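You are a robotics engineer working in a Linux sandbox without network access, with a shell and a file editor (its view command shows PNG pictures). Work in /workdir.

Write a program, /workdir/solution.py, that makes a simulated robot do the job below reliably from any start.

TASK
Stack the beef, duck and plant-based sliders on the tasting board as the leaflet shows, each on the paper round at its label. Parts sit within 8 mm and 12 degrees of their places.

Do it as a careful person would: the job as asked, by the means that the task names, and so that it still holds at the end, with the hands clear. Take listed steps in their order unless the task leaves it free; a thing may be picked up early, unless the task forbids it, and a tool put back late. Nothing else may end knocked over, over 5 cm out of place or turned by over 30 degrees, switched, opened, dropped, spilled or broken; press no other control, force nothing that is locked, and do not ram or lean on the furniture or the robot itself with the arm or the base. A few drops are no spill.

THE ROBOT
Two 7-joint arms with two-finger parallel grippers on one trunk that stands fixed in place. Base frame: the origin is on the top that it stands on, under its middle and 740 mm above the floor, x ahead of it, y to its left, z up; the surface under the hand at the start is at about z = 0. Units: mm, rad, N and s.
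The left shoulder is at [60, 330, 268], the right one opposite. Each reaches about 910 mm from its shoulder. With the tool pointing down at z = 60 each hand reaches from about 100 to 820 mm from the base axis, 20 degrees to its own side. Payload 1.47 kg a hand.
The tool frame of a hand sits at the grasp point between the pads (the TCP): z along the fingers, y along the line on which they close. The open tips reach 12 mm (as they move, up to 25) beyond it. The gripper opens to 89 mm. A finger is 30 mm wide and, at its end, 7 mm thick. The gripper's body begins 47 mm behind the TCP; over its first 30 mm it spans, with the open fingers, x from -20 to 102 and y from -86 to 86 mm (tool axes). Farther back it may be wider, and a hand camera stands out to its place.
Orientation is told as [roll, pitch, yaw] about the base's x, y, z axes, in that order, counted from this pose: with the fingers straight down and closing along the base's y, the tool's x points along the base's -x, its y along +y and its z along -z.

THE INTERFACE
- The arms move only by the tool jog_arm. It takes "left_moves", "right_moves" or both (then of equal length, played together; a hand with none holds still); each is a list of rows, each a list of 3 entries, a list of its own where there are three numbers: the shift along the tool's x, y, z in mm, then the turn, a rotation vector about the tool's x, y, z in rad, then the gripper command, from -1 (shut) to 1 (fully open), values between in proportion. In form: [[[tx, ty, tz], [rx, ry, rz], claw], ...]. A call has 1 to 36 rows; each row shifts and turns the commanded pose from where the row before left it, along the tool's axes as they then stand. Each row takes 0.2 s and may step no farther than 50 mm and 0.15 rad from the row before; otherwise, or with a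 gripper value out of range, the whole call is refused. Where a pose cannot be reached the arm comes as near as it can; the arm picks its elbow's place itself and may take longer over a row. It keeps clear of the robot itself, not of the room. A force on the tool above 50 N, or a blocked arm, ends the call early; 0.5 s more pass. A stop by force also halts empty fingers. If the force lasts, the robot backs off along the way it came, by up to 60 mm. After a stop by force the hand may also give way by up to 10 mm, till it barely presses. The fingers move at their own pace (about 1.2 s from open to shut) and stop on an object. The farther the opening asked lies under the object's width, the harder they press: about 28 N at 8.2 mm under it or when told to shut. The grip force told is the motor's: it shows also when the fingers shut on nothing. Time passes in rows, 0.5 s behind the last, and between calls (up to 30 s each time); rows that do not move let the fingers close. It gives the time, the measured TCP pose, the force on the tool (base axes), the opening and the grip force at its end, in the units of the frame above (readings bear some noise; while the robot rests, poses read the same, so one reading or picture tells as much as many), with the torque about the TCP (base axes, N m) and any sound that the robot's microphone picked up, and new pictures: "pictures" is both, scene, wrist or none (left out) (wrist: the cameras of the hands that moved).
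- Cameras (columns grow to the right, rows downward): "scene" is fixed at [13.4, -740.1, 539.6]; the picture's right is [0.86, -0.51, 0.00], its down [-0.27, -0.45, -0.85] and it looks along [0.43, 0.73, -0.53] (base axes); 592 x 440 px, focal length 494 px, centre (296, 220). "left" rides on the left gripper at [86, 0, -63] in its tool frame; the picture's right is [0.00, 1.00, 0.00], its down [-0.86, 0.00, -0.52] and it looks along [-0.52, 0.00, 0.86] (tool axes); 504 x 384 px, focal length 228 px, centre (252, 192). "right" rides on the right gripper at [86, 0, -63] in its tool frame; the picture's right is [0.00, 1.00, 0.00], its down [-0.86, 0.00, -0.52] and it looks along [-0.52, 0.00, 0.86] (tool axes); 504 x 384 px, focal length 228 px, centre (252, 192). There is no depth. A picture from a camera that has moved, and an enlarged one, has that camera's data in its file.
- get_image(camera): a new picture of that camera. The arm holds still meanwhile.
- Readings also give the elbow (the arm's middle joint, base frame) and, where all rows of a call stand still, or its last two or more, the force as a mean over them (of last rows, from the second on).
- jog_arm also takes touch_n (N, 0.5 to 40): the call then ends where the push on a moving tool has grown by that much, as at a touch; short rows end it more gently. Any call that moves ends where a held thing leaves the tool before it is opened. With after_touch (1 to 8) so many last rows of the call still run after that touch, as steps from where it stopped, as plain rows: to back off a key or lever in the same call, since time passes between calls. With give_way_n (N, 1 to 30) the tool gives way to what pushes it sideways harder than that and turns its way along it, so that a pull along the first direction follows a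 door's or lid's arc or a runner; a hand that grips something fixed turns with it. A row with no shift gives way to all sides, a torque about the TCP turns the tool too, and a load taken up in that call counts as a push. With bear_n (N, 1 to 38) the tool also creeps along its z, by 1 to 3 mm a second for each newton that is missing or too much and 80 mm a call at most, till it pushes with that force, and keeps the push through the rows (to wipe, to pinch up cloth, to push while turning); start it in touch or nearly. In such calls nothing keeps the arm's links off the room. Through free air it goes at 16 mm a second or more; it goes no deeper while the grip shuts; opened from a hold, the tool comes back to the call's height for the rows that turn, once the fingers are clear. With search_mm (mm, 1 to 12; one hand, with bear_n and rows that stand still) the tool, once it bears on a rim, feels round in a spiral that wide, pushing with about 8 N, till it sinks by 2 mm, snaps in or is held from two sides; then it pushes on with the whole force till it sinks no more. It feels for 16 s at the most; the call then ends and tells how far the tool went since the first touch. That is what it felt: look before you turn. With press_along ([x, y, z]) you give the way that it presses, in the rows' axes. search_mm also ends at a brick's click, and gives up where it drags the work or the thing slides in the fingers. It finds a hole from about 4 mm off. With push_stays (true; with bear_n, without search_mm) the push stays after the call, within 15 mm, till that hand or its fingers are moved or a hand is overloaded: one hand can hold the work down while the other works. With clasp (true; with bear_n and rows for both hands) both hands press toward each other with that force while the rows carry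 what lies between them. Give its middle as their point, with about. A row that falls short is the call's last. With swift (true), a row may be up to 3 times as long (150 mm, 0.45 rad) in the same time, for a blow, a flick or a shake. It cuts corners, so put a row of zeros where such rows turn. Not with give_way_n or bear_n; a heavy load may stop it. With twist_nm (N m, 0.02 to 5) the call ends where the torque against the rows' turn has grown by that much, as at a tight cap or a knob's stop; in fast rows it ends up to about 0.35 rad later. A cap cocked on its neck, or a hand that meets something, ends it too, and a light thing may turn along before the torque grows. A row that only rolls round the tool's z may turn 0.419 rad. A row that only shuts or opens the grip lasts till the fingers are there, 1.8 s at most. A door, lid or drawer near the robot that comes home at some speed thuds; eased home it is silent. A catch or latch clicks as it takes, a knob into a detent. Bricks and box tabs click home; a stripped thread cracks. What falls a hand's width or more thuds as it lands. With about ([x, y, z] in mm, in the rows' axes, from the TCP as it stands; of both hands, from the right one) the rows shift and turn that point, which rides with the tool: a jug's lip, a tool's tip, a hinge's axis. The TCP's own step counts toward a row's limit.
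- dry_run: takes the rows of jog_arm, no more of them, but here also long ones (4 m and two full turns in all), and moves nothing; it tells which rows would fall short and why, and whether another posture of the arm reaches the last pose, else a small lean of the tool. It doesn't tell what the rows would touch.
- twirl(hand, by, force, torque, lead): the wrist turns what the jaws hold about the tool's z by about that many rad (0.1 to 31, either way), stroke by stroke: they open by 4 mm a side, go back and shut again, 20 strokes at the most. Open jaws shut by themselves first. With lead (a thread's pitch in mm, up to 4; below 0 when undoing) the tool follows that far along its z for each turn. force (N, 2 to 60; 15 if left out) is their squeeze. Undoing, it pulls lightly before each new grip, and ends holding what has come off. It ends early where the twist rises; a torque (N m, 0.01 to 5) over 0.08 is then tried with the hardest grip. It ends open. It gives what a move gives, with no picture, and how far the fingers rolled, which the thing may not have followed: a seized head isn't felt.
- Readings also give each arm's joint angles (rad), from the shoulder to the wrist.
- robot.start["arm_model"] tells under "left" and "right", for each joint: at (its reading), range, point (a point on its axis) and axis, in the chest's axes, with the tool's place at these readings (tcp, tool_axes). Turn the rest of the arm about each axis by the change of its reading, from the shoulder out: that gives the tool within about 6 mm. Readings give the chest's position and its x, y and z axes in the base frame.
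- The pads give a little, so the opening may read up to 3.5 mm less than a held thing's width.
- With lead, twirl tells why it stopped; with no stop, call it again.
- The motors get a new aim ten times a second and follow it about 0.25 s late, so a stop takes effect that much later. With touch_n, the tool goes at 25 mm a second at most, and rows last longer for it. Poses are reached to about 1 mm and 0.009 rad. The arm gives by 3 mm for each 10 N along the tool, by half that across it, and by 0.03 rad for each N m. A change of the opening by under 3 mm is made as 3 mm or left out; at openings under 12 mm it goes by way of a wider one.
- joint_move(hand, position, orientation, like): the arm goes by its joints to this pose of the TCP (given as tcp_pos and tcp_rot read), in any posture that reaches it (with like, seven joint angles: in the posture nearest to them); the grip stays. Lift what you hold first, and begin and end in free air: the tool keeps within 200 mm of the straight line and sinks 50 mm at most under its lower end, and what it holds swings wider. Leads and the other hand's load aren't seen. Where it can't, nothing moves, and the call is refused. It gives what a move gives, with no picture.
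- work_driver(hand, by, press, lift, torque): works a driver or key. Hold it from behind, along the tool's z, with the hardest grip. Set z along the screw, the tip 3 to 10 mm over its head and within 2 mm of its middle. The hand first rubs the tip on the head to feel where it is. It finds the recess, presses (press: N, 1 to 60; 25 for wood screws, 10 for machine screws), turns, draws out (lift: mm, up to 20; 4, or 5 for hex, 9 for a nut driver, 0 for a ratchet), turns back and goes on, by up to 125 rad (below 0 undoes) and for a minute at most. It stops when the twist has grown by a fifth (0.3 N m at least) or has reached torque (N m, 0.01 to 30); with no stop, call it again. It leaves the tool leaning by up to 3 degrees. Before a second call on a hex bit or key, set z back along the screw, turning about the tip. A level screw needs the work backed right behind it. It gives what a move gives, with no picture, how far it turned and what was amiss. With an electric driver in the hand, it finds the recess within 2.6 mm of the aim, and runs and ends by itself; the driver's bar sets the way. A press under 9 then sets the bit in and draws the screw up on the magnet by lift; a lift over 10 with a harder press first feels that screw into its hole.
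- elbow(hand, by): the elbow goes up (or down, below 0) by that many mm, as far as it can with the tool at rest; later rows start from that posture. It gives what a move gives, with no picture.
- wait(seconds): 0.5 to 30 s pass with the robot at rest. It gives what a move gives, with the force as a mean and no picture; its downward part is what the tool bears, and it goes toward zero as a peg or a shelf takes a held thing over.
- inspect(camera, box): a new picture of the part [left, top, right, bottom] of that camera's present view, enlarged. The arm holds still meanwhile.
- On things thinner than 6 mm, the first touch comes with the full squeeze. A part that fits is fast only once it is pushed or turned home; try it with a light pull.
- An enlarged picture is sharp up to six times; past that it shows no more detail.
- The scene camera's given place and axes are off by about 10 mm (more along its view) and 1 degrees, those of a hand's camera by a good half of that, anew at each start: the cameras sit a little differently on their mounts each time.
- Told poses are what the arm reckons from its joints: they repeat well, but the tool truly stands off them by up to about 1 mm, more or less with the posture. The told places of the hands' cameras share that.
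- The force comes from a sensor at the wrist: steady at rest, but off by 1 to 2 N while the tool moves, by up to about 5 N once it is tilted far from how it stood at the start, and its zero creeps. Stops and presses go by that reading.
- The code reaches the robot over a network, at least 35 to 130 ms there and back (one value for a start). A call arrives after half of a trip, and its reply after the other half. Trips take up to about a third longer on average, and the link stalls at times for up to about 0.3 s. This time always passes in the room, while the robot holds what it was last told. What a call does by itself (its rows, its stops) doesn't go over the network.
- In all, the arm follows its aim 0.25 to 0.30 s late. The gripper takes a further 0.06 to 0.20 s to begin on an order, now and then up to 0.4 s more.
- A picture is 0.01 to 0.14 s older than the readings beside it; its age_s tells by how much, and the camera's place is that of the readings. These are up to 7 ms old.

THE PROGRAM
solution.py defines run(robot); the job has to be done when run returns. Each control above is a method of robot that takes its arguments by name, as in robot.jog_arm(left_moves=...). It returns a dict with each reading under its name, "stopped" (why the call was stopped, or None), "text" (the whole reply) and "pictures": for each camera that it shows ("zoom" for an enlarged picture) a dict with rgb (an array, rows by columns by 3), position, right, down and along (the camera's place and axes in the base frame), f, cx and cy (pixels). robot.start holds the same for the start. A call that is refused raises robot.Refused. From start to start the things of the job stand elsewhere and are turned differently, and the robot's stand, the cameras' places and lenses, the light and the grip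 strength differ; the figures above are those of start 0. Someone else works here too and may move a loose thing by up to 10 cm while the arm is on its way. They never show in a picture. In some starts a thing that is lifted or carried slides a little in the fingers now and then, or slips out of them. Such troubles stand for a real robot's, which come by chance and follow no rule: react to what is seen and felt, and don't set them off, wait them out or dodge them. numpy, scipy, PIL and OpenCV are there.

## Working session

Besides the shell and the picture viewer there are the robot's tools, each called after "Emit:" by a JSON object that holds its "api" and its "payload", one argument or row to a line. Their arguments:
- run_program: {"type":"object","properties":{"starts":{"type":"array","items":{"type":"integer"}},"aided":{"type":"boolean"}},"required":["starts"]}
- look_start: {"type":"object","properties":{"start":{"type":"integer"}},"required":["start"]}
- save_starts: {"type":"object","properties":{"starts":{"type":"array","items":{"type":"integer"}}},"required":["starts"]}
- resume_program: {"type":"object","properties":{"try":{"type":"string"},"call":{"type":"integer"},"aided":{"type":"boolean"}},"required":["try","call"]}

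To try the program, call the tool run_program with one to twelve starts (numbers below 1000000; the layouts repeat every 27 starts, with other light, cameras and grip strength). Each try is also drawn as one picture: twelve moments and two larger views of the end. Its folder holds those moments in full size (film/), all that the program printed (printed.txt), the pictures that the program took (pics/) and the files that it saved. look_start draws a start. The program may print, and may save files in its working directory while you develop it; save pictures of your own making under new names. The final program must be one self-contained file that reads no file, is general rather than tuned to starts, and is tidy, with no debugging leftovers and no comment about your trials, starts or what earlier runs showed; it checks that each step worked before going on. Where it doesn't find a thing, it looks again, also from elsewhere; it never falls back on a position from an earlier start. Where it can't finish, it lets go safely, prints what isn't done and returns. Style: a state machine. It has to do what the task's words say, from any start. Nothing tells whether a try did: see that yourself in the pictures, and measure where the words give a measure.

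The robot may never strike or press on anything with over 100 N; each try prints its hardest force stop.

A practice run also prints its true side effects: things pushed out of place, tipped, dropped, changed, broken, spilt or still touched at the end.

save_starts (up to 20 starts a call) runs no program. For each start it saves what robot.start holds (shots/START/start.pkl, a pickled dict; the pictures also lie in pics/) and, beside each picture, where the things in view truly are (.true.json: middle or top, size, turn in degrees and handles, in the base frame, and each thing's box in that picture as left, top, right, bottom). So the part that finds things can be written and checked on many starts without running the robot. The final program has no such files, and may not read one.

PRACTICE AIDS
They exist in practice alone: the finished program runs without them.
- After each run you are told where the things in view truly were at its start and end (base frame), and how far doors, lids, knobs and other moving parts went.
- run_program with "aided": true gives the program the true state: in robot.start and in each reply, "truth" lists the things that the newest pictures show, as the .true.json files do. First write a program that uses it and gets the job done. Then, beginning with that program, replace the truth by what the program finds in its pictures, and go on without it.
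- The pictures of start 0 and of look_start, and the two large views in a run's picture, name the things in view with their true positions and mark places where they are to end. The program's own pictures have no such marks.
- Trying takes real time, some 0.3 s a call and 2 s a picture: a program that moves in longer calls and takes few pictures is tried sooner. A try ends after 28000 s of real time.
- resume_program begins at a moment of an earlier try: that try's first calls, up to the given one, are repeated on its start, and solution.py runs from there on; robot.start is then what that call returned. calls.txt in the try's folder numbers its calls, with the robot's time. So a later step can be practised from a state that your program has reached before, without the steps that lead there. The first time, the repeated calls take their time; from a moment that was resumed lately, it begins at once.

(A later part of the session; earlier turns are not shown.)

```bash
cd /workdir/runs/014_start0; grep -n "^==" out.txt | tr '\n' ' ' | cut -c1-1500; echo; grep "parts" out.txt; awk '/== approach/{n++} n==1' out.txt | cut -c1-190 | head -64
```

```text
1:== survey t=0 None None 28:== calibrate t=35 None None 54:== choose t=73 None None 55:== approach t=73 ('plant', 0) bun heel 67:== grasp t=88 ('plant', 0) bun heel 79:== carry t=99 ('plant', 0) bun heel 83:== set_down t=103 ('plant', 0) bun heel 92:== check t=110 ('plant', 0) bun heel 95:== choose t=110 ('plant', 1) bun heel 96:== approach t=110 ('duck', 0) bun heel 108:== grasp t=121 ('duck', 0) bun heel 121:== carry t=132 ('duck', 0) bun heel 126:== set_down t=138 ('duck', 0) bun heel 134:== check t=144 ('duck', 0) bun heel 137:== choose t=144 ('duck', 1) bun heel 138:== approach t=144 ('beef', 0) bun heel 151:== grasp t=155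 ('beef', 0) bun heel 164:== carry t=166 ('beef', 0) bun heel 168:== set_down t=172 ('beef', 0) bun heel 176:== check t=178 ('beef', 0) bun heel 179:== choose t=178 ('beef', 1) bun heel 180:== search t=178 ('beef', 1) bun heel 

   parts [('duck p', [419.0, -275.0], 0.87), ('bun he', [311.0, 261.0], 0.82), ('chedda', [245.0, -197.0], 0.79), ('bun cr', [394.0, 279.0], 0.78), ('bun he', [292.0, 343.0], 0.78), ('bun cr', [375.0, 362.0], 0.77), ('bun cr', [357.0, 445.0], 0.77), ('chedda', [338.0, -364.0], 0.77), ('pickle', [254.0, -368.0], 0.76), ('onion ', [334.0, -277.0], 0.75), ('bun he', [274.0, 426.0], 0.75), ('tomato', [422.0, -358.0], 0.74), ('plant-', [249.0, -283.0], 0.73), ('pickle', [415.0, -190.0], 0.61)] [array([ 3.8, -2.8, -7.9,  0.1, -0. , -0.5]), array([ 1. ,  0.8, -3.8,  1.3, -0.2,  0.6])] Slab(centre=array([334.1,  67.8]), yaw=np.float64(-0.1841214189459063), size=(290, 130)) [Slab(centre=array([333.9, 351.6]), yaw=np.float64(1.7905472156252096), size=(280, 195)), Slab(centre=array([ 334.2, -274.9]), yaw=np.float64(1.6163676692552524), size=(280, 280))]
== approach t=73 ('plant', 0) bun heel
   #51 wait l [335.3  68.5 169.8] rot [0.0, -0.0, 0.28] w 88.8 ff 0.1 F [ 0.   0.1 -0.1] j [ 0.6 -0.2  0.2  2.5  0.   0.9 -2.1] 
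   #53 jog_a l1 [335.3  68.5 169.8] rot [0.0, -0.0, 0.28] w 68.0 ff 0.0 F [ 0.1  0.  -0.1] j [ 0.6 -0.2  0.2  2.5  0.   0.9 -2.1] 
   #54 jog_a l23 [308.4 261.5  74.5] rot [0.0, -0.07, 2.72] w 68.0 ff 0.0 F [-0.4 -0.5 -0.1] j [ 0.  -0.4  0.3  2.9  0.2  0.7 -0.3] 
   #55 jog_a l1 [310.1 260.6  74.8] rot [-0.0, -0.07, 2.73] w 68.0 ff 0.0 F [-0.3 -0.3 -0.1] j [ 0.  -0.4  0.3  2.9  0.1  0.7 -0.2] 
   #56 look 16
      fit bun heel [311.  260.8  12. ] tilt 0 yaw 0 score 0.79 moved [0.2 0.3 0. ] err [ 1.  -0.2  0. ] ttilt 0
      fit bun crown [393.7 279.5  18. ] tilt 0 yaw 0 score 0.78 moved [0.2 0.2 0. ] err [ 0.7 -0.5  0. ] ttilt 0
      fit bun crown [375.1 362.6  18. ] tilt 0 yaw 0 score 0.78 moved [-0.2  0.9  0. ] err [ 0.1 -0.4  0. ] ttilt 0
   #57 jog_a l3 [310.  261.4  46.4] rot [0.0, -0.07, 2.72] w 68.0 ff 0.1 F [-0.1 -0.4  0. ] j [ 0.  -0.3  0.3  2.9  0.1  0.6 -0.2] 
   #58 look 17
      fit bun heel [310.4 260.6  12. ] tilt 0 yaw 0 score 0.79 moved [-0.5 -0.2  0. ] err [ 0.4 -0.4  0. ] ttilt 0
== grasp t=88 ('plant', 0) bun heel
   plan [68.0, 2.72, 0.07, 0.73, 0.07]
   #59 jog_a l1 [309.7 261.4  46.6] rot [0.0, -0.07, 2.72] w 68.0 ff 0.0 F [-0.2 -0.3 -0.2] j [ 0.  -0.3  0.3  2.9  0.1  0.6 -0.2] 
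   #60 jog_a l12 [308.6 261.9  24.2] rot [-0.0, -0.07, 2.73] w 68.0 ff 0.9 F [-0.5  0.   1.2] j [-0.  -0.2  0.3  2.9  0.1  0.4 -0.2] stopped in row 12 (left hand): the force on the tool chan
   #61 jog_a l2 [308.7 260.9  28.9] rot [-0.0, -0.06, 2.73] w 68.0 ff 0.0 F [-0.1 -0.4  0. ] j [ 0.  -0.2  0.3  2.9  0.1  0.5 -0.2] 
   #62 jog_a l1 [308.7 260.9  30.5] rot [-0.0, -0.06, 2.73] w 51.6 ff 3.3 F [-1.3  0.   3.2] j [ 0.  -0.2  0.3  2.9  0.1  0.5 -0.2] 
   #63 wait l [308.8 260.9  30.2] rot [-0.0, -0.06, 2.73] w 51.2 ff 2.3 F [-0.7 -0.2  2.4] j [ 0.  -0.2  0.3  2.9  0.1  0.5 -0.2] 
   #64 wait l [308.9 260.8  30.2] rot [-0.0, -0.06, 2.73] w 51.2 ff 3.0 F [-0.7 -0.3  2.4] j [ 0.  -0.2  0.3  2.9  0.1  0.5 -0.2] 
   #65 wait l [308.9 260.8  30.2] rot [-0.0, -0.06, 2.73] w 51.2 ff 2.7 F [-0.5 -0.2  2.5] j [ 0.  -0.2  0.3  2.9  0.1  0.5 -0.2] 
   #66 jog_a l3 [309.3 260.6  49.6] rot [0.0, -0.06, 2.73] w 51.2 ff 2.7 F [ 0.1 -0.4  0. ] j [ 0.  -0.3  0.3  2.9  0.2  0.6 -0.2] 
   #67 look 18
      fit bun heel [310.  260.6  29.6] tilt 0 yaw 0 score 0.82 moved [-0.8  0.3 -1.6] err [-1.   0.6 -1.4] ttilt 0
== carry t=99 ('plant', 0) bun heel
   #68 jog_a l19 [430.8  65.   57.6] rot [-0.0, -0.07, 0.74] w 51.2 ff 2.7 F [-0.3  0.2 -0.1] j [ 0.2  0.3  0.4  2.3 -0.3  0.6 -1.5] 
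   #69 look 19
      fit bun heel [431.   64.6  38.1] tilt 1 yaw -24 score 0.77 moved [ 0.9  0.8 -1. ] err [ 1.  -0.4 -0.9] ttilt 1
== set_down t=103 ('plant', 0) bun heel
   #70 jog_a l2 [430.5  66.   49.7] rot [0.0, -0.06, 0.73] w 51.2 ff 2.0 F [-0.2  0.  -0.1] j [ 0.2  0.3  0.4  2.3 -0.3  0.6 -1.5] 
   #71 jog_a l1 [431.6  65.7  49.5] rot [-0.0, -0.08, 0.74] w 51.2 ff 2.4 F [-0.1  0.1 -0.1] j [ 0.2  0.3  0.4  2.3 -0.3  0.6 -1.5] 
   #72 jog_a l5 [429.9  65.3  42.7] rot [-0.0, -0.07, 0.73] w 51.2 ff 1.8 F [-0.1  0.1  0.2] j [ 0.2  0.3  0.4  2.3 -0.4  0.6 -1.5] 
   #73 look 20
      fit bun heel [429.5  65.   24. ] tilt 0 yaw -24 score 0.76 moved [0.3 0.8 0. ] err [ 0.5 -0.   0. ] ttilt 1
   #74 jog_a l1 [430.   65.3  42.7] rot [0.01, -0.07, 0.73] w 65.7 ff 0.0 F [0.  0.  0.1] j [ 0.2  0.3  0.4  2.3 -0.3  0.6 -1.5] 
   #75 jog_a l4 [429.3  65.5  92.4] rot [-0.0, -0.07, 0.73] w 65.7 ff 0.1 F [ 0.1  0.3 -0.3] j [ 0.2  0.2  0.5  2.3 -0.2  0.7 -1.6] 
   #76 jog_a l1 [430.5  65.1  92.6] rot [-0.0, -0.07, 0.73] w 65.7 ff 0.0 F [0.1 0.1 0.2] j [ 0.2  0.2  0.5  2.3 -0.2  0.7 -1.6] 
== check t=110 ('plant', 0) bun heel
   #77 look 21
      fit bun heel [428.9  65.   24. ] tilt 0 yaw -11 score 0.81 moved [-1.1  0.8  0. ] err [-0.1  0.   0. ] ttilt 0
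== choose t=110 ('plant', 1) bun heel
```

```bash
cd /workdir/runs/014_start0; sed -n '108,119p;151,162p' out.txt | cut -c1-125; sed -n '2,27p' out.txt | grep -v look | cut -c1-150; sed -n '180,400p' out.txt | grep -v "fit\|look" | cut -c1-200 | head -40
```

```text
== grasp t=121 ('duck', 0) bun heel
   plan [68.0, 3.04, 0.0, 2.62, 0.0]
   #86 jog_a l1 [292.5 343.4  45.2] rot [0.0, 0.0, 3.04] w 67.6 ff 0.0 F [ 0.1 -0.1  0.1] j [-0.2 -0.4  0.2  3.1  0.2  0.5 -0
   #87 jog_a l12 [292.9 343.4  23.2] rot [0.0, 0.0, 3.04] w 67.6 ff 0.2 F [ 0.  -0.3  1. ] j [-0.2 -0.3  0.3  3.1  0.2  0.4 -
   #88 jog_a l2 [292.5 344.   28. ] rot [0.0, 0.0, 3.04] w 67.6 ff 0.1 F [ 0.   0.1 -0.3] j [-0.2 -0.3  0.2  3.1  0.2  0.4 -0
   #89 jog_a l1 [293.1 344.2  28.8] rot [0.0, 0.0, 3.04] w 51.2 ff 2.6 F [-0.5 -0.2  2.4] j [-0.2 -0.3  0.2  3.1  0.2  0.4 -0
   #90 wait l [293.1 344.2  28.7] rot [0.0, 0.0, 3.04] w 50.8 ff 2.5 F [0.2 0.  2. ] j [-0.2 -0.3  0.2  3.1  0.2  0.4 -0.3] 
   #91 wait l [293.1 344.2  28.6] rot [0.0, 0.0, 3.04] w 51.2 ff 2.4 F [ 0.3 -0.2  2. ] j [-0.2 -0.3  0.2  3.1  0.2  0.4 -0.3
   #92 wait l [293.1 344.2  28.6] rot [0.0, 0.0, 3.04] w 51.2 ff 2.2 F [ 0.2 -0.1  2. ] j [-0.2 -0.3  0.2  3.1  0.2  0.4 -0.3
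   #93 jog_a l3 [292.6 343.8  48. ] rot [0.0, 0.0, 3.04] w 50.8 ff 1.8 F [ 0.1 -0.1 -0.2] j [-0.2 -0.5  0.2  3.1  0.2  0.5 -0
   #94 jog_a l1 [293.6 344.7  49.4] rot [0.0, 0.0, 3.04] w 50.8 ff 2.3 F [-0.2 -0.3 -0.2] j [-0.2 -0.5  0.2  3.1  0.2  0.5 -0
   #95 look 24
== grasp t=155 ('beef', 0) bun heel
   plan [68.0, 2.62, -0.07, 2.41, -0.07]
   #116 jog_a l1 [275.9 426.   46.6] rot [-0.01, 0.07, 2.62] w 68.4 ff 0.1 F [0.2 0.  0. ] j [ 0.  -0.5 -0.7  3.1 -0.6  0.5 -
   #117 jog_a l12 [276.  426.6  24.2] rot [0.0, 0.07, 2.62] w 68.4 ff 0.1 F [ 0.3 -0.3  0.8] j [ 0.1 -0.4 -0.7  3.1 -0.5  0.4
   #118 jog_a l2 [275.2 425.   29.2] rot [0.0, 0.06, 2.62] w 68.4 ff 0.1 F [0.2 0.  0. ] j [ 0.  -0.4 -0.7  3.1 -0.5  0.4 -0.
   #119 jog_a l1 [275.3 424.9  29.9] rot [0.0, 0.06, 2.62] w 51.6 ff 1.6 F [ 0.4 -0.1  0.2] j [ 0.  -0.4 -0.7  3.1 -0.5  0.4 
   #120 wait l [275.2 424.9  29.8] rot [0.0, 0.06, 2.62] w 50.8 ff 4.7 F [ 0.4  0.1 -0.2] j [ 0.  -0.4 -0.7  3.1 -0.5  0.4 -0
   #121 wait l [275.1 424.9  29.7] rot [0.0, 0.06, 2.62] w 53.6 ff 5.9 F [-0.1 -0.4  0.9] j [ 0.  -0.4 -0.7  3.1 -0.5  0.4 -0
   #122 wait l [275.3 424.9  29.8] rot [0.0, 0.06, 2.62] w 51.2 ff 5.1 F [ 0.8 -0.5  2. ] j [ 0.  -0.4 -0.7  3.1 -0.5  0.4 -0
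   #123 jog_a l2 [274.8 424.7  49.8] rot [0.0, 0.07, 2.62] w 49.1 ff 2.6 F [ 0.1  0.1 -0.1] j [ 0.  -0.5 -0.7  3.1 -0.5  0.5 
   #124 jog_a l1 [274.9 424.7  49.9] rot [0.0, 0.06, 2.62] w 49.1 ff 2.1 F [ 0.2 -0.1 -0.1] j [ 0.  -0.5 -0.7  3.1 -0.5  0.5 
   #125 look 30
   #1 jog_a r24 [ 308.8 -643.7  259.2] rot [0.0, 0.0, -2.6] w 88.8 ff 0.0 F [ 0.1  0.6 -0.4] j [ 0.1 -0.4 -0.9  2.2 -0.3  1.2 -1.1] 
   #2 jog_a r1 [ 309.  -643.4  260.1] rot [0.0, 0.0, -2.6] w 88.8 ff 0.2 F [-0.2  0.2 -0.3] j [ 0.1 -0.4 -0.9  2.2 -0.3  1.2 -1.1] 
   #3 wait l [452.2  96.5 273.1] rot [0.0, 0.0, -0.0] w 88.8 ff 0.1 F [ 0.   0.  -0.1] j [ 0.5 -0.1  0.1  2.   0.   1.2 -2.6] 
   #4 jog_a l16 [299.7 -79.7 249.6] rot [-0.0, 0.0, 1.57] w 88.8 ff 0.1 F [-0.1 -0.2  0.1] j [ 0.7  0.   0.4  2.  -0.   1.2 -0.5] 
   #6 jog_a l7 [300.3 110.  249.9] rot [0.0, 0.0, 1.57] w 88.8 ff 0.0 F [0.  0.  0.2] j [ 0.6 -0.5  0.2  2.4  0.1  1.2 -0.9] 
   #8 jog_a l7 [299.6 300.2 251. ] rot [-0.0, -0.0, 1.57] w 88.8 ff 0.1 F [0.  0.  0.1] j [ 0.4 -0.9 -0.2  2.7 -0.1  1.4 -1.3] 
   #9 jog_a l1 [300.4 299.4 249.8] rot [-0.0, -0.0, 1.57] w 88.8 ff 0.1 F [-0.1  0.1  0.2] j [ 0.4 -0.9 -0.2  2.7 -0.1  1.3 -1.3] 
   #11 jog_a l7 [299.3 480.3 248.5] rot [0.0, 0.0, 1.58] w 88.8 ff 0.2 F [ 0.  -0.1  0. ] j [ 0.2 -0.8 -0.6  2.5 -0.4  1.4 -1.7] 
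   #12 jog_a l1 [300.1 479.6 250.4] rot [0.0, 0.0, 1.57] w 88.8 ff 0.1 F [ 0.  -0.1  0.2] j [ 0.2 -0.8 -0.6  2.5 -0.4  1.4 -1.7] 
   #14 jog_a l11 [308.6 643.5 260.5] rot [0.0, 0.0, 2.6] w 88.8 ff 0.0 F [-0.4 -0.4  0. ] j [ 0.  -0.4 -0.8  2.2 -0.3  1.2 -1.2] 
   #15 wait r [ 309.3 -642.6  260.1] rot [0.0, 0.0, -2.6] w 88.8 ff 0.1 F [0.5 0.3 0. ] j [ 0.1 -0.4 -0.9  2.2 -0.3  1.2 -1.1] 
   #16 jog_a r11 [ 299.  -480.   250.2] rot [-0.0, -0.0, -1.57] w 88.8 ff 0.1 F [0.6 0.  0.1] j [ 0.3 -0.9 -0.6  2.5 -0.5  1.4 -1.7] 
   #17 jog_a r1 [ 300.6 -480.   250.2] rot [0.0, 0.0, -1.57] w 88.8 ff 0.1 F [ 0.   0.4 -0.4] j [ 0.3 -0.9 -0.6  2.5 -0.5  1.4 -1.7] 
   #19 jog_a r7 [ 300.3 -299.9  249. ] rot [0.0, -0.0, -1.58] w 88.8 ff 0.0 F [ 0.5 -0.1 -0.4] j [ 0.4 -0.9 -0.2  2.7 -0.2  1.4 -1.2] 
   #20 jog_a r1 [ 300.3 -300.4  250.5] rot [-0.0, 0.0, -1.57] w 88.8 ff 0.0 F [ 0.7  0.  -0.2] j [ 0.4 -0.9 -0.2  2.6 -0.2  1.4 -1.2] 
   #22 jog_a r7 [ 300.1 -109.8  250.4] rot [0.0, -0.0, -1.57] w 88.8 ff 0.1 F [ 0.2  0.4 -0.4] j [ 0.6 -0.5  0.1  2.5  0.   1.2 -0.9] 
   #24 jog_a r7 [300.3  80.9 250. ] rot [0.0, 0.0, -1.58] w 88.8 ff 0.1 F [0.3 0.3 0.1] j [ 0.7  0.   0.3  2.  -0.   1.2 -0.5] 
   #25 jog_a r1 [299.9  79.6 249.8] rot [0.0, -0.0, -1.57] w 88.8 ff 0.1 F [ 0.3  0.3 -0.1] j [ 0.7  0.   0.3  2.  -0.   1.2 -0.5] 
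== search t=178 ('beef', 1) bun heel
   #135 jog_a l11 [272.7 427.2 199. ] rot [0.0, 0.0, 2.57] w 66.0 ff 0.1 F [ 0.2 -0.1  0.2] j [ 0.4 -1.1 -0.7  2.8 -0.6  1.4 -0.4] 
   #136 jog_a l1 [274.5 425.8 200. ] rot [0.0, -0.0, 2.56] w 66.0 ff 0.0 F [0.2 0.  0.1] j [ 0.4 -1.1 -0.7  2.8 -0.6  1.4 -0.4] 
   #138 jog_a l19 [274.1 426.1 200.2] rot [0.0, 0.0, -1.72] w 66.0 ff 0.1 F [ 0.3 -0.1  0.1] j [-0.1 -0.9 -0.3  2.8 -0.2  1.2  1.2] 
   #140 wait l [274.1 426.1 200.3] rot [0.0, 0.0, -1.72] w 66.0 ff 0.0 F [ 0.3 -0.1  0.2] j [-0.1 -0.9 -0.3  2.8 -0.2  1.2  1.2] 
   #141 jog_a l5 [369.3 372.7 129.9] rot [0.0, 0.0, -1.6] w 66.0 ff 0.1 F [0.1 0.2 0.4] j [ 0.  -0.4 -0.2  2.7 -0.1  0.8  1.5] 
   #142 jog_a l1 [368.1 373.7 130. ] rot [-0.0, -0.0, -1.6] w 66.0 ff 0.1 F [0.1 0.1 0.1] j [ 0.  -0.4 -0.2  2.7 -0.1  0.8  1.5] 
   #144 jog_a l14 [368.1 374.6 130.8] rot [0.0, -0.0, -3.0] w 66.0 ff 0.1 F [ 0.2 -0.1  0. ] j [ 0.3 -0.4 -0.5  2.7 -0.3  0.8  0.2] 
   #145 jog_a l1 [368.7 373.  129.7] rot [-0.0, 0.01, -3.01] w 66.0 ff 0.2 F [ 0.3  0.2 -0.1] j [ 0.3 -0.4 -0.4  2.7 -0.3  0.8  0.2] 
   #147 jog_a l14 [368.8 373.3 129.5] rot [0.0, 0.0, 1.88] w 66.0 ff 0.1 F [ 0.  -0.1  0.2] j [ 0.6 -0.5 -0.7  2.7 -0.4  0.9 -1.1] 
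   #149 wait l [368.7 373.3 129.3] rot [0.0, 0.0, 1.88] w 66.0 ff 0.0 F [0.1 0.  0.1] j [ 0.6 -0.5 -0.7  2.7 -0.4  0.9 -1.1] 
   #150 jog_a l11 [241.7 103.  129.8] rot [0.0, -0.0, 0.84] w 66.0 ff 0.1 F [0.3 0.2 0.1] j [ 1.2 -0.5 -0.3  2.8 -0.2  0.8 -1.2] 
   #151 jog_a l1 [243.  102.2 129.8] rot [0.0, -0.0, 0.85] w 66.0 ff 0.1 F [0.1 0.1 0. ] j [ 1.2 -0.5 -0.3  2.8 -0.2  0.8 -1.2] 
   #153 jog_a l14 [242.2 102.5 130.1] rot [0.0, 0.01, 2.25] w 66.0 ff 0.0 F [ 0.2 -0.1  0. ] j [ 1.  -0.5 -0.1  2.8 -0.   0.8  0. ] 
   #155 jog_a l14 [242.  103.  130.1] rot [-0.0, 0.0, -2.64] w 66.0 ff 0.1 F [0.1 0.  0.1] j [ 0.7 -0.5  0.2  2.8  0.1  0.8  1.3] 
   #157 wait l [242. 103. 130.] rot [-0.0, 0.0, -2.64] w 66.0 ff 0.0 F [ 0.2 -0.1  0. ] j [ 0.7 -0.5  0.2  2.8  0.1  0.8  1.3] 
   #158 jog_a l3 [245.2 122.5 130. ] rot [0.0, 0.0, -2.58] w 66.0 ff 0.2 F [0.1 0.  0.2] j [ 0.7 -0.5  0.2  2.8  0.1  0.8  1.3] 
   #160 jog_a l14 [245.4 122.3 129.6] rot [0.0, -0.0, 2.3] w 66.0 ff 0.1 F [0.1 0.2 0.2] j [ 0.9 -0.5 -0.1  2.8 -0.1  0.8  0.1] 
   #162 jog_a l14 [245.2 122.5 129.9] rot [-0.0, 0.0, 0.9] w 66.0 ff 0.2 F [ 0.  -0.1  0. ] j [ 1.2 -0.6 -0.4  2.8 -0.3  0.9 -1.2] 
   #164 wait l [245.3 122.5 129.9] rot [-0.0, 0.0, 0.91] w 66.0 ff 0.0 F [ 0.1 -0.1  0.2] j [ 1.2 -0.6 -0.4  2.8 -0.3  0.9 -1.2] 
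   #165 jog_a l8 [300.1 -80.9 249.6] rot [0.0, -0.0, 1.57] w 66.0 ff 0.1 F [0.  0.1 0.1] j [ 1.3  0.  -0.2  2.   0.   1.2 -0.5] 
   #166 jog_a l1 [299.6 -79.1 249.9] rot [-0.01, 0.0, 1.57] w 66.0 ff 0.0 F [0.1 0.  0.2] j [ 1.3 -0.  -0.2  2.  -0.   1.2 -0.5] 
   #168 jog_a l7 [300.2 110.4 249.7] rot [0.0, 0.0, 1.58] w 66.0 ff 0.1 F [ 0.1 -0.1  0.3] j [ 1.1 -0.5 -0.3  2.5 -0.2  1.2 -0.7] 
   #170 jog_a l7 [301.4 299.6 249.9] rot [0.0, 0.0, 1.56] w 66.0 ff 0.1 F [0.3 0.  0.5] j [ 0.9 -1.  -0.5  2.6 -0.4  1.5 -1. ] 
   #171 jog_a l1 [300.3 300.  249.7] rot [0.0, -0.0, 1.57] w 66.0 ff 0.1 F [0.2 0.2 0.3] j [ 0.9 -1.  -0.5  2.6 -0.4  1.5 -0.9] 
   #173 jog_a l7 [299.9 480.  249.8] rot [-0.0, 0.0, 1.57] w 66.0 ff 0.1 F [0.  0.  0.2] j [ 0.7 -1.2 -0.8  2.5 -0.7  1.6 -1.4] 
   #175 jog_a l11 [309.3 642.8 261.1] rot [-0.0, 0.0, 2.6] w 66.0 ff 0.0 F [0.3 0.  0.2] j [ 0.6 -0.9 -1.1  2.2 -0.8  1.5 -0.8] 
   #176 jog_a l1 [309.4 642.7 260. ] rot [0.0, 0.0, 2.6] w 66.0 ff 0.0 F [0.2 0.  0.2] j [ 0.6 -0.9 -1.1  2.1 -0.8  1.5 -0.8] 
   #177 wait r [ 309.2 -643.   260.3] rot [0.0, 0.01, -2.6] w 88.8 ff 0.1 F [ 0.5 -0.7 -0.4] j [ 0.6 -0.8 -1.1  2.2 -0.7  1.5 -0.8] 
   #178 jog_a r11 [ 299.7 -479.8  249.6] rot [-0.0, 0.0, -1.57] w 88.8 ff 0.1 F [ 0.8 -0.5 -0.4] j [ 0.6 -1.1 -0.8  2.5 -0.7  1.6 -1.4] 
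   #180 jog_a r7 [ 300.7 -299.6  250.2] rot [0.0, 0.0, -1.57] w 88.8 ff 0.1 F [ 0.8 -0.3 -0.5] j [ 0.8 -1.  -0.5  2.6 -0.4  1.5 -1. ] 
   #181 jog_a r1 [ 300.8 -300.1  250.3] rot [0.0, 0.0, -1.57] w 88.8 ff 0.1 F [ 0.6 -0.2 -0.5] j [ 0.8 -1.  -0.5  2.6 -0.4  1.5 -1. ] 
   #183 jog_a r7 [ 298.6 -109.8  250.2] rot [0.0, 0.0, -1.57] w 88.8 ff 0.1 F [ 0.5 -0.8 -0.1] j [ 1.1 -0.5 -0.3  2.5 -0.2  1.2 -0.7] 
   #184 jog_a r1 [ 299.8 -110.8  249.9] rot [0.0, 0.0, -1.57] w 88.8 ff 0.0 F [ 0.6 -0.6  0. ] j [ 1.1 -0.5 -0.3  2.5 -0.2  1.2 -0.7] 
   #186 jog_a r7 [299.3  80.8 248.4] rot [-0.0, -0.0, -1.56] w 88.8 ff 0.1 F [ 0.4 -0.5  0.1] j [ 1.2  0.  -0.2  2.   0.   1.2 -0.5] 
   #187 jog_a r1 [300.2  79.7 250.5] rot [0.0, 0.0, -1.57] w 88.8 ff 0.1 F [ 0.4 -0.2 -0.1] j [ 1.2  0.  -0.2  2.   0.   1.2 -0.5] 
   #189 wait r [300.3  79.7 250.6] rot [0.0, 0.0, -1.57] w 88.8 ff 0.0 F [ 0.4 -0.5 -0.3] j [ 1.2  0.  -0.2  2.   0.   1.2 -0.5] 
   #190 jog_a r8 [376.5  38.5 129.8] rot [0.0, -0.0, -0.88] w 88.8 ff 0.1 F [ 0.6 -0.5 -0.4] j [ 1.1  0.2 -0.2  2.1  0.   0.8 -1.4] 
   #192 jog_a r14 [376.1  39.1 129.6] rot [0.0, -0.0, -2.28] w 88.8 ff 0.0 F [ 0.5 -0.8  0.3] j [ 1.2  0.2 -0.3  2.1  0.1  0.8 -0.1] 
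   #194 jog_a r14 [376.4  37.9 130.1] rot [-0.0, -0.0, 2.61] w 88.8 ff 0.0 F [ 0.3 -0.6 -0.1] j [ 1.3  0.2 -0.5  2.1  0.1  0.8  1.3] 
```

```bash
cd /workdir/dev; wc -l src/*.py wrap.py; cat src/1_facts.py
```

```text
  167 src/1_facts.py
  339 src/2_vision.py
  118 src/3_table.py
  294 src/4_arm.py
  442 src/5_job.py
   68 wrap.py
 1428 total
"""Stack the beef, duck and plant-based sliders on the tasting board.

A state machine surveys the table with the hand cameras, calibrates them on the
board's paper rounds, and then builds the sliders layer by layer.  Each part is
measured before the grasp, watched in the fingers and measured again on its
stack; one that has been moved or has slipped is looked for and taken anew.

Units are mm, rad and N, in the base frame unless said otherwise.
"""
from dataclasses import dataclass
from enum import Enum, auto
from itertools import combinations, permutations
from typing import NamedTuple

import cv2
import numpy as np
from scipy.ndimage import gaussian_filter1d, maximum_filter, maximum_filter1d
from scipy.optimize import least_squares, linear_sum_assignment
from scipy.spatial.transform import Rotation


# ---------------------------------------------------------------- the things

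class Surface(NamedTuple):
    colour: tuple     # where white paper is (1, 1, 1)
    gloss: float      # how much white glare may lie on it


class Kind(NamedTuple):
    name: str
    width: float
    height: float
    squeeze: float    # opening under its width that just holds it
    stiffness: float  # grip force for each further mm
    top: Surface
    rings: tuple      # (radius, height) of the circles that bound the top's colour
    square: bool = False    # topped by a square of cheese, whose half side is that radius


HEEL = Kind("bun heel", 56, 16, 6.0, 0.7, Surface((.65, .575, .38), .04), ((27.1, 13.7),))
CROWN = Kind("bun crown", 56, 28, 3.0, 1.8, Surface((.55, .37, .15), .14),
             ((27.5, 1.5), (28.4, 7), (27.5, 13), (24.5, 19), (17.5, 25), (8, 28)))
BEEF = Kind("cheddar beef patty", 56, 11, 1.1, 3.2, Surface((.64, .39, .045), .45),
            ((21.6, 10.8),), square=True)
DUCK = Kind("duck patty", 54, 13, 2.5, 1.8, Surface((.69, .676, .615), .25),
            ((21.9, 12.7),), square=True)
PLANT = Kind("plant-based patty", 55, 14, 3.0, 1.4, Surface((.35, .278, .165), .08),
             ((26.3, 1), (27.2, 7), (25.6, 12.5)))
TOMATO = Kind("tomato slice", 50, 10, 5.0, 0.5, Surface((.60, .145, .09), .45),
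              ((24.4, 6), (24.5, 10)))
ONION = Kind("onion slice", 46, 9, 2.2, 2.0, Surface((.60, .53, .64), .45), ((21.4, 9),))
PICKLE = Kind("pickle slice", 40, 9, 4.5, 0.8, Surface((.45, .48, .18), .45), ((19.3, 9),))

# The leaflet: each slider's label colour and its layers from the bottom up.
SLIDERS = {
    "beef": ((.88, .58, .60), (HEEL, BEEF, BEEF, PICKLE, CROWN)),
    "duck": ((.95, .80, .53), (HEEL, DUCK, TOMATO, ONION, CROWN)),
    "plant": ((.47, .63, .48), (HEEL, TOMATO, PLANT, PICKLE, CROWN)),
}
ALL_PARTS = [kind for _, layers in SLIDERS.values() for kind in layers]
BUNS = (HEEL, CROWN)

BOARD_SIZE, BOARD_TOP = (290, 130), 16.0
WOOD = Surface((.45, .34, .29), .14)
ROUND_RADIUS = 36.1
ROUNDS = np.array([[-95.0, 14.0], [0.0, 14.0], [95.0, 14.0]])     # in the board's axes
LABELS = np.array([[-95.0, -45.0], [0.0, -45.0], [95.0, -45.0]])
LABEL_SIZE = (66, 23)
BUN_PAN, FILLING_PAN = (280, 195), (280, 280)
PAN_FLOOR, PAN_RIM, RIM_WIDTH = 4.0, 11.0, 9.0
LEAFLET_FOOT, LEAFLET_SLOPE = 480.0, 0.33    # the leaflet leans back from about this x


# ------------------------------------------------------------------ geometry

def wrap(angle, period=2 * np.pi):
    return (angle + period / 2) % period - period / 2


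def heading(angle):
    return np.stack([np.cos(angle), np.sin(angle)], axis=-1)


def distance(a, b):
    """Horizontal distance between two points."""
    return float(np.hypot(a[0] - b[0], a[1] - b[1]))


def at_height(xy, z):
    xy = np.asarray(xy, float)
    return np.concatenate([xy, np.broadcast_to(z, xy.shape[:-1])[..., None]], axis=-1)


def turned(xy, angle):
    c, s = np.cos(angle), np.sin(angle)
    return xy @ np.array([[c, s], [-s, c]])


def circle(count):
    return heading(np.arange(count) * 2 * np.pi / count)


def rectangle(size, count, reach=0.85):
    """Points along a rectangle's sides, short of the corners, and their normals."""
    normals = np.repeat(circle(4).round(), count, axis=0)
    along = np.tile(np.linspace(-reach, reach, count), 4)[:, None] * turned(normals, np.pi / 2)
    return (normals + along) * size / 2, normals


def fingertip(opening):
    """How far the fingertips reach beyond the TCP."""
    return float(np.interp(opening, [30, 40, 50, 56, 65, 75, 89],
                           [25, 24.4, 23, 21.9, 20.2, 17.5, 12.4]))


@dataclass(eq=False)
class Slab:
    """A rectangular thing that lies flat: the board or a pan."""
    centre: np.ndarray
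    yaw: float
    size: tuple

    def place(self, local):
        return self.centre + turned(local, self.yaw)

    def outside(self, xy):
        """Distance from the outline, below 0 within it."""
        over = np.abs(turned(xy - self.centre, -self.yaw)) - np.array(self.size) / 2
        return np.linalg.norm(np.maximum(over, 0), axis=-1) + np.minimum(over.max(axis=-1), 0)


@dataclass(eq=False)
class Part:
    """A slider part; its state is its centre, its tilt about x and y, and its yaw."""
    kind: Kind
    state: np.ndarray
    score: float = 0.0

    @classmethod
    def lying(cls, kind, xy, floor, yaw=0.0):
        return cls(kind, np.array([*xy[:2], floor + kind.height / 2, 0, 0, yaw], float))

    @property
    def centre(self):
        return self.state[:3]

    @property
    def yaw(self):
        return self.state[5]

    @property
    def tilt(self):
        return float(np.hypot(*self.state[3:5]))

    @property
    def bottom(self):
        return self.state[2] - self.kind.height / 2

    @property
    def top(self):
        return self.state[2] + self.kind.height / 2 + self.kind.width / 2 * np.sin(self.tilt)


def rotations(states):
    """Rotation matrices of an array of states."""
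    tilt = Rotation.from_rotvec(at_height(states[:, 3:5], 0))
    return (tilt * Rotation.from_rotvec(states[:, 5:] * [0, 0, 1])).as_matrix()
```

```bash
cd /workdir/dev; cat src/2_vision.py
```

```text
# -------------------------------------------------------------------- vision

SEEN = 0.45    # the score from which a fit counts as the thing itself


class Camera:
    """What is learnt of a hand camera: its mounting error and its white."""

    def __init__(self):
        self.mount = np.zeros(6)
        self.white = np.full(3, 150.0)


class View:
    """A picture from a hand camera, with the fingers blanked out."""

    def __init__(self, picture, camera, tcp, tool, opening):
        self.picture, self.camera = picture, camera
        self.hand = tcp, tool, opening
        self.develop()

    def aim(self, mount):
        told = np.array([self.picture[axis] for axis in ("right", "down", "along")]).T
        self.position = np.array(self.picture["position"]) + told @ mount[:3]
        self.axes = told @ Rotation.from_rotvec(mount[3:]).as_matrix()
        self.middle = np.array([self.picture["cx"], self.picture["cy"]]) - 0.5

    def develop(self):
        """Apply the camera's present calibration."""
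        self.aim(self.camera.mount)
        smooth = cv2.GaussianBlur(self.picture["rgb"].astype(np.float32), (0, 0), 0.8)
        self.image = (smooth / self.camera.white).astype(np.float32)
        tcp, tool, opening = self.hand
        hidden = np.zeros(smooth.shape[:2], np.uint8)
        for side in (1, -1):
            for piece in (((-.7, 0), (8, 0), (-.7, 45), (20, 45)),
                          ((-.7, 30), (20, 30), (-.7, 70), (55, 70))):
                corners = np.array([[x, side * (opening / 2 + out), fingertip(opening) - up]
                                    for x in (-15.5, 15.5) for out, up in piece])
                pixels = self.project(tcp + corners @ tool.T).round().astype(np.int32)
                cv2.fillConvexPoly(hidden, cv2.convexHull(pixels), 1)
        self.image[hidden > 0] = np.nan

    def project(self, points):
        local = (points - self.position) @ self.axes
        return local[..., :2] / np.maximum(local[..., 2:], 1.0) * self.picture["f"] + self.middle

    def ground(self, pixels, z):
        """Where the rays through these pixels meet the height z."""
        rays = at_height(pixels - self.middle, self.picture["f"]) @ self.axes.T
        return self.position[:2] + rays[..., :2] * (z - self.position[2]) / rays[..., 2:]

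    def colours(self, points):
        """The colours at an array of points, NaN where they are not in view."""
        pixels = np.clip(self.project(points), -9, 9999).astype(np.float32)
        pixels = pixels.reshape(-1, points.shape[-2], 2)
        return cv2.remap(self.image, pixels, None, cv2.INTER_LINEAR,
                         borderValue=(np.nan,) * 3).reshape(points.shape)


def likeness(colours, surface):
    """From 0 to 1: how well colours fit a surface's own, in any shade or glare."""
    own = np.array(surface.colour, np.float32)
    colours = colours + 0.03
    length = np.linalg.norm(colours, axis=-1)
    tolerance = 0.022 + 0.04 * np.ptp(own) / own.max() + 0.008 / length
    best = np.zeros_like(length)
    for share in (0, .03, .1, .25, .55, 1):
        glare = share * surface.gloss
        lit = (own ** 2.2 + glare * own.max() ** 2.2) ** (1 / 2.2) + 0.03
        cosine = colours @ (lit / np.linalg.norm(lit)) / length
        best = np.maximum(best, np.exp((cosine - 1) / tolerance ** 2) / (1 + glare))
    return best * np.clip(3.2 - length / np.linalg.norm(own), 0, 1)


def outline(kind, sight):
    """Points and normals of the edge of a part's colour, seen along a line of sight."""
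    if kind.square:
        points, normals = rectangle(2 * kind.rings[0][0], 10, reach=0.72)
        heights = kind.rings[0][1]
    else:
        normals = circle(40)
        radii, heights = np.array(kind.rings, float).T
        shear = normals @ sight[:2] / max(-sight[2], 1.0)
        outermost = np.argmax(radii + shear[:, None] * heights, axis=1)
        points, heights = normals * radii[outermost, None], heights[outermost]
    return at_height(points, heights - kind.height / 2), at_height(normals, 0)


def edge_scores(view, edge, surface, states, gap):
    """For each state and point of an edge: is there a step, with that surface inside?"""
    frames = rotations(states).transpose(0, 2, 1)
    points, normals = states[:, None, :3] + edge[0] @ frames, edge[1] @ frames
    gap = np.hypot(gap, 1.2 * np.linalg.norm(states[0, :3] - view.position) / view.picture["f"])
    inner, outer = view.colours(points - gap * normals), view.colours(points + gap * normals)
    step = np.linalg.norm(np.log((inner + 0.03) / (outer + 0.03)), axis=-1)
    scores = step / (step + 0.3)
    if surface:
        scores *= likeness((inner + view.colours(points - (gap + 2) * normals)) / 2, surface)
    return scores


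def fit(views, edge_for, surface, guess, spread, least_seen=0.45):
    """The state near a guess whose edge best fits the views, and its score.

    Draws states at random and narrows down on the best of them, time after time.
    """
    random = np.random.default_rng(0)
    guess, spread = np.array(guess, float), np.array(spread, float)
    edges = [edge_for(view) for view in views]

    def score(states, gap):
        scores = np.hstack([edge_scores(view, edge, surface, states, gap)
                            for view, edge in zip(views, edges)])
        seen = np.maximum(np.isfinite(scores).sum(axis=1), least_seen * len(edges[0][0]))
        return np.nansum(scores, axis=1) / seen

    free = np.count_nonzero(spread)
    mean, cloud = guess, np.diag(spread ** 2)
    for gap in np.geomspace(np.clip(spread[:2].max() * 0.7, 1.5, 5), 0.9, 4 + 2 * free):
        states = random.multivariate_normal(mean, cloud, 50 * free)
        stray = (((states - guess) / np.maximum(spread, 1e-3)) ** 2).sum(axis=1)
        best = states[np.argsort(0.002 * stray - score(states, gap))[:7 * free]]
        mean, cloud = best.mean(axis=0), 0.85 * np.cov(best.T) + 0.3 * cloud
    return mean, float(score(mean[None], 1.3)[0])


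def fit_part(views, guess, shift=5.0, rise=0.0, tilt=0.0):
    """Measure a part, given how far its place, height and tilt may be from a guess."""
    kind = guess.kind
    spread = [shift, shift, rise, tilt, tilt, 0.2 * kind.square]

    def edge_for(view):
        return outline(kind, (guess.centre - view.position) @ rotations(guess.state[None])[0])

    fits = [fit(views, edge_for, kind.top, guess.state + [0, 0, 0, 0, 0, turn], spread)
            for turn in ((0, -0.52, 0.52) if kind.square else (0,))]
    state, edge_score = max(fits, key=lambda result: result[1])
    radius, height = max(kind.rings, key=lambda ring: ring[0] + ring[1] / 2)
    face = np.vstack([at_height(share * radius * circle(12), height - kind.height / 2)
                      for share in (.25, .5, .75)]) @ rotations(state[None])[0].T + state[:3]
    like = np.hstack([likeness(view.colours(face), kind.top) for view in views])
    face_score = np.nansum(like) / max(np.isfinite(like).sum(), len(face) / 2)
    return Part(kind, state, float(np.sqrt(edge_score * face_score)))


def plan_view(view, z, step):
    """A grid of points on a level around the camera, and the colours there."""
    reach = 1.4 * (view.position[2] - z) + 60
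    xs = np.arange(max(view.position[0] - reach, -60), min(view.position[0] + reach, 580), step)
    ys = np.arange(view.position[1] - reach, view.position[1] + reach, step)
    grid = np.stack(np.meshgrid(xs, ys, indexing="ij"), axis=-1)
    return grid, view.colours(at_height(grid, z))


def ring_mean(values, inner, outer):
    """The mean over a ring around each cell, NaN where little of it is in view."""
    span = np.arange(-int(outer), int(outer) + 1)
    radius = np.hypot(*np.meshgrid(span, span))
    kernel = ((radius >= inner) & (radius <= outer)).astype(np.float32)
    seen = cv2.filter2D(np.isfinite(values).astype(np.float32), -1, kernel)
    total = cv2.filter2D(np.nan_to_num(values).astype(np.float32), -1, kernel)
    return total / np.where(seen > 0.65 * kernel.sum(), seen, np.nan)


def peaks(grid, values, least, apart):
    """The grid points at which values have a peak, the highest first."""
    values = np.nan_to_num(values)
    found = (values > least) & (values == maximum_filter(values, apart))
    return grid[found][np.argsort(-values[found])]


def spot(view, kind, floor):
    """Places at which a view shows a patch of a part's colour and size."""
    step, radius = 3.0, max(kind.rings)[0]
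    grid, colours = plan_view(view, floor + min(kind.height, 16), step)
    like = likeness(colours, kind.top)
    patch = (ring_mean(like, 0, 0.85 * radius / step)
             - ring_mean(like, (radius + 7) / step, (radius + 15) / step))
    return [xy for xy in peaks(grid, patch, 0.3, 11) if xy[0] < LEAFLET_FOOT + 25]


def gather(points, apart):
    """The middles of the clusters that points form."""
    groups = []
    for point in points:
        group = next((group for group in groups if distance(group[0], point) < apart), None)
        if group is None:
            groups.append([point])
        else:
            group.append(point)
    return [np.mean(group, axis=0) for group in groups]


def best_views(views, point, count):
    """The views that show the surroundings of a point whole, the nearest first."""
    around = point + at_height(25 * circle(12), 0)
    whole = [view for view in views if np.isfinite(view.colours(around)).mean() > 0.8]
    return sorted(whole, key=lambda view: np.linalg.norm(view.position - point))[:count]


def find_parts(views, kinds):
    """Those of the listed parts that the views show lying in the pans."""
    fits = []
    for kind in dict.fromkeys(kinds):
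        for xy in gather([xy for view in views for xy in spot(view, kind, PAN_FLOOR)], 20):
            near = best_views(views, at_height(xy, PAN_RIM), 2)
            if near:
                fits.append(fit_part(near, Part.lying(kind, xy, PAN_FLOOR), shift=4))
    parts, wanted = [], list(kinds)
    for part in sorted(fits, key=lambda part: -part.score):
        if part.score > SEEN and part.kind in wanted \
                and all(distance(part.centre, other.centre) > 35 for other in parts):
            parts.append(part)
            wanted.remove(part.kind)
    return parts


def spot_rounds(view):
    """Places at which a view shows a pale disc on wood."""
    step = 3.0
    grid, colours = plan_view(view, BOARD_TOP, step)
    logs = np.log(colours + 0.03)
    contrasts = [(ring_mean(values, 0, 28 / step) - ring_mean(values, 41 / step, 49 / step)) / full
                 for values, full in ((logs.mean(axis=-1), 0.8), (logs[..., 1] - logs[..., 0], 0.2))]
    return list(peaks(grid, np.where(np.minimum(*contrasts) > 0.5, sum(contrasts), 0), 1.2, 15))


def find_board(views):
    """The board, from three paper rounds in a row; which way round it lies is left open."""
    best, board = 25.0, None
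    for trio in combinations(gather([xy for view in views for xy in spot_rounds(view)], 30), 3):
        first, last = max(combinations(trio, 2), key=lambda pair: distance(*pair))
        middle = sum(trio) - first - last
        misfit = abs(distance(first, last) - np.ptp(ROUNDS[:, 0])) / 2 \
            + distance(middle, (first + last) / 2)
        if misfit < best:
            yaw = np.arctan2(*(last - first)[::-1])
            best, board = misfit, Slab(sum(trio) / 3 - turned(ROUNDS[1], yaw), yaw, BOARD_SIZE)
    return board


def round_edge(view, centre):
    """The pixels at which a paper round ends."""
    radii = np.arange(22, 50, 0.25)
    points = at_height(centre + circle(48)[:, None] * radii[:, None], BOARD_TOP)
    fall = -gaussian_filter1d(view.colours(points).mean(axis=-1), 3, axis=1, order=1)
    whole = np.isfinite(fall).all(axis=1)
    points, fall = points[whole], fall[whole]
    steepest = fall.argmax(axis=1)
    clear = (fall.max(axis=1) > 0.01) & (steepest > 2) & (steepest < len(radii) - 3)
    return view.project(points[np.arange(len(points)), steepest][clear])


def calibrate(views, board):
    """Fit the board's place and the cameras' mounts to the edges of the rounds.

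    Returns the median misfit and the number of rounds that each camera saw.
    """
    cameras = list(dict.fromkeys(view.camera for view in views))
    usual = np.tile([6, 6, 6, .008, .008, .008], len(cameras))

    def assume(values):
        board.centre, board.yaw = values[:2], values[2]
        for camera, mount in zip(cameras, values[3:].reshape(-1, 6)):
            camera.mount = mount
        for view in views:
            view.aim(view.camera.mount)

    def misfits(values):
        assume(values)
        centres = board.place(ROUNDS)
        return np.concatenate(
            [np.linalg.norm(view.ground(pixels, BOARD_TOP) - centres[i], axis=1) - ROUND_RADIUS
             for view, i, pixels in edges] + [values[3:] / usual])

    values = np.concatenate([board.centre, [board.yaw]] + [camera.mount for camera in cameras])
    for softness in (3.0, 1.0, 0.5):
        edges = [(view, i, round_edge(view, centre)) for view in views
                 for i, centre in enumerate(board.place(ROUNDS))]
        edges = [edge for edge in edges if len(edge[2]) >= 16]
        values = least_squares(misfits, values, loss="cauchy", f_scale=softness,
                               x_scale=np.r_[1, 1, .01, usual / 6]).x
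        misfit = float(np.median(np.abs(misfits(values))))
    counts = []
    for camera in cameras:
        whites = [np.nanmedian(view.colours(at_height(board.place(ROUNDS[i]) + 25 * circle(24),
                                                      BOARD_TOP)), axis=0)
                  for view, i, _ in edges if view.camera is camera]
        counts.append(len(whites))
        if whites:
            camera.white = camera.white * np.percentile(whites, 70, axis=0)
    for view in views:
        view.develop()
    return misfit, counts


def read_labels(views, board):
    """Turn the board the right way round; returns the slider that each round is for."""
    flipped = Slab(board.place(2 * ROUNDS[1]), board.yaw + np.pi, BOARD_SIZE)
    patch = np.stack(np.meshgrid(np.linspace(-28, 28, 15), np.linspace(-9, 9, 7)), axis=-1)
    readings = []
    for slab in (board, flipped):
        tints = []
        for label in LABELS:
            points = at_height(slab.place(label + patch.reshape(-1, 2)), BOARD_TOP)
            colours = np.vstack([view.colours(points) for view in views])
            tints.append(np.diff(np.log(np.nanmean(colours, axis=0))))
        for names in permutations(SLIDERS):
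            wanted = np.diff(np.log([SLIDERS[name][0] for name in names]))
            readings.append((np.linalg.norm(tints - wanted, axis=1).mean(), names, slab))
    misfit, names, slab = min(readings, key=lambda reading: np.nan_to_num(reading[0], nan=9))
    board.centre, board.yaw = slab.centre, slab.yaw
    return names if misfit < 0.2 else None


def fit_board(views, board, shift):
    """Measure the board by where its wood ends, stacked or not."""
    points, normals = rectangle(np.array(BOARD_SIZE), 12, reach=0.92)
    label_points, label_normals = rectangle(np.array(LABEL_SIZE), 4, reach=0.7)
    points = np.vstack([points] + [label + label_points for label in LABELS]
                       + [centre + ROUND_RADIUS * circle(16) for centre in ROUNDS])
    normals = np.vstack([normals] + [-label_normals] * 3 + [-circle(16)] * 3)
    edge = at_height(points, 0), at_height(normals, 0)
    state, score = fit(views, lambda view: edge, WOOD, [*board.centre, BOARD_TOP, 0, 0, board.yaw],
                       [shift, shift, 0, 0, 0, shift / 150], least_seen=0.25)
    return Slab(state[:2], state[5], BOARD_SIZE), score


def fit_pan(views, parts, size):
    """Measure the pan that these parts lie in."""
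    centre, sides, degrees = cv2.minAreaRect(np.float32([part.centre[:2] for part in parts]))
    yaw = np.radians(degrees + 90 * (sides[1] > sides[0]))
    edge = [at_height(values, 0) for values in rectangle(np.array(size) - 3, 10)]
    state, score = fit(views, lambda view: edge, None, [*centre, PAN_RIM - 2, 0, 0, yaw],
                       [8, 8, 0, 0, 0, 0.06])
    return Slab(state[:2], state[5], size), score
```

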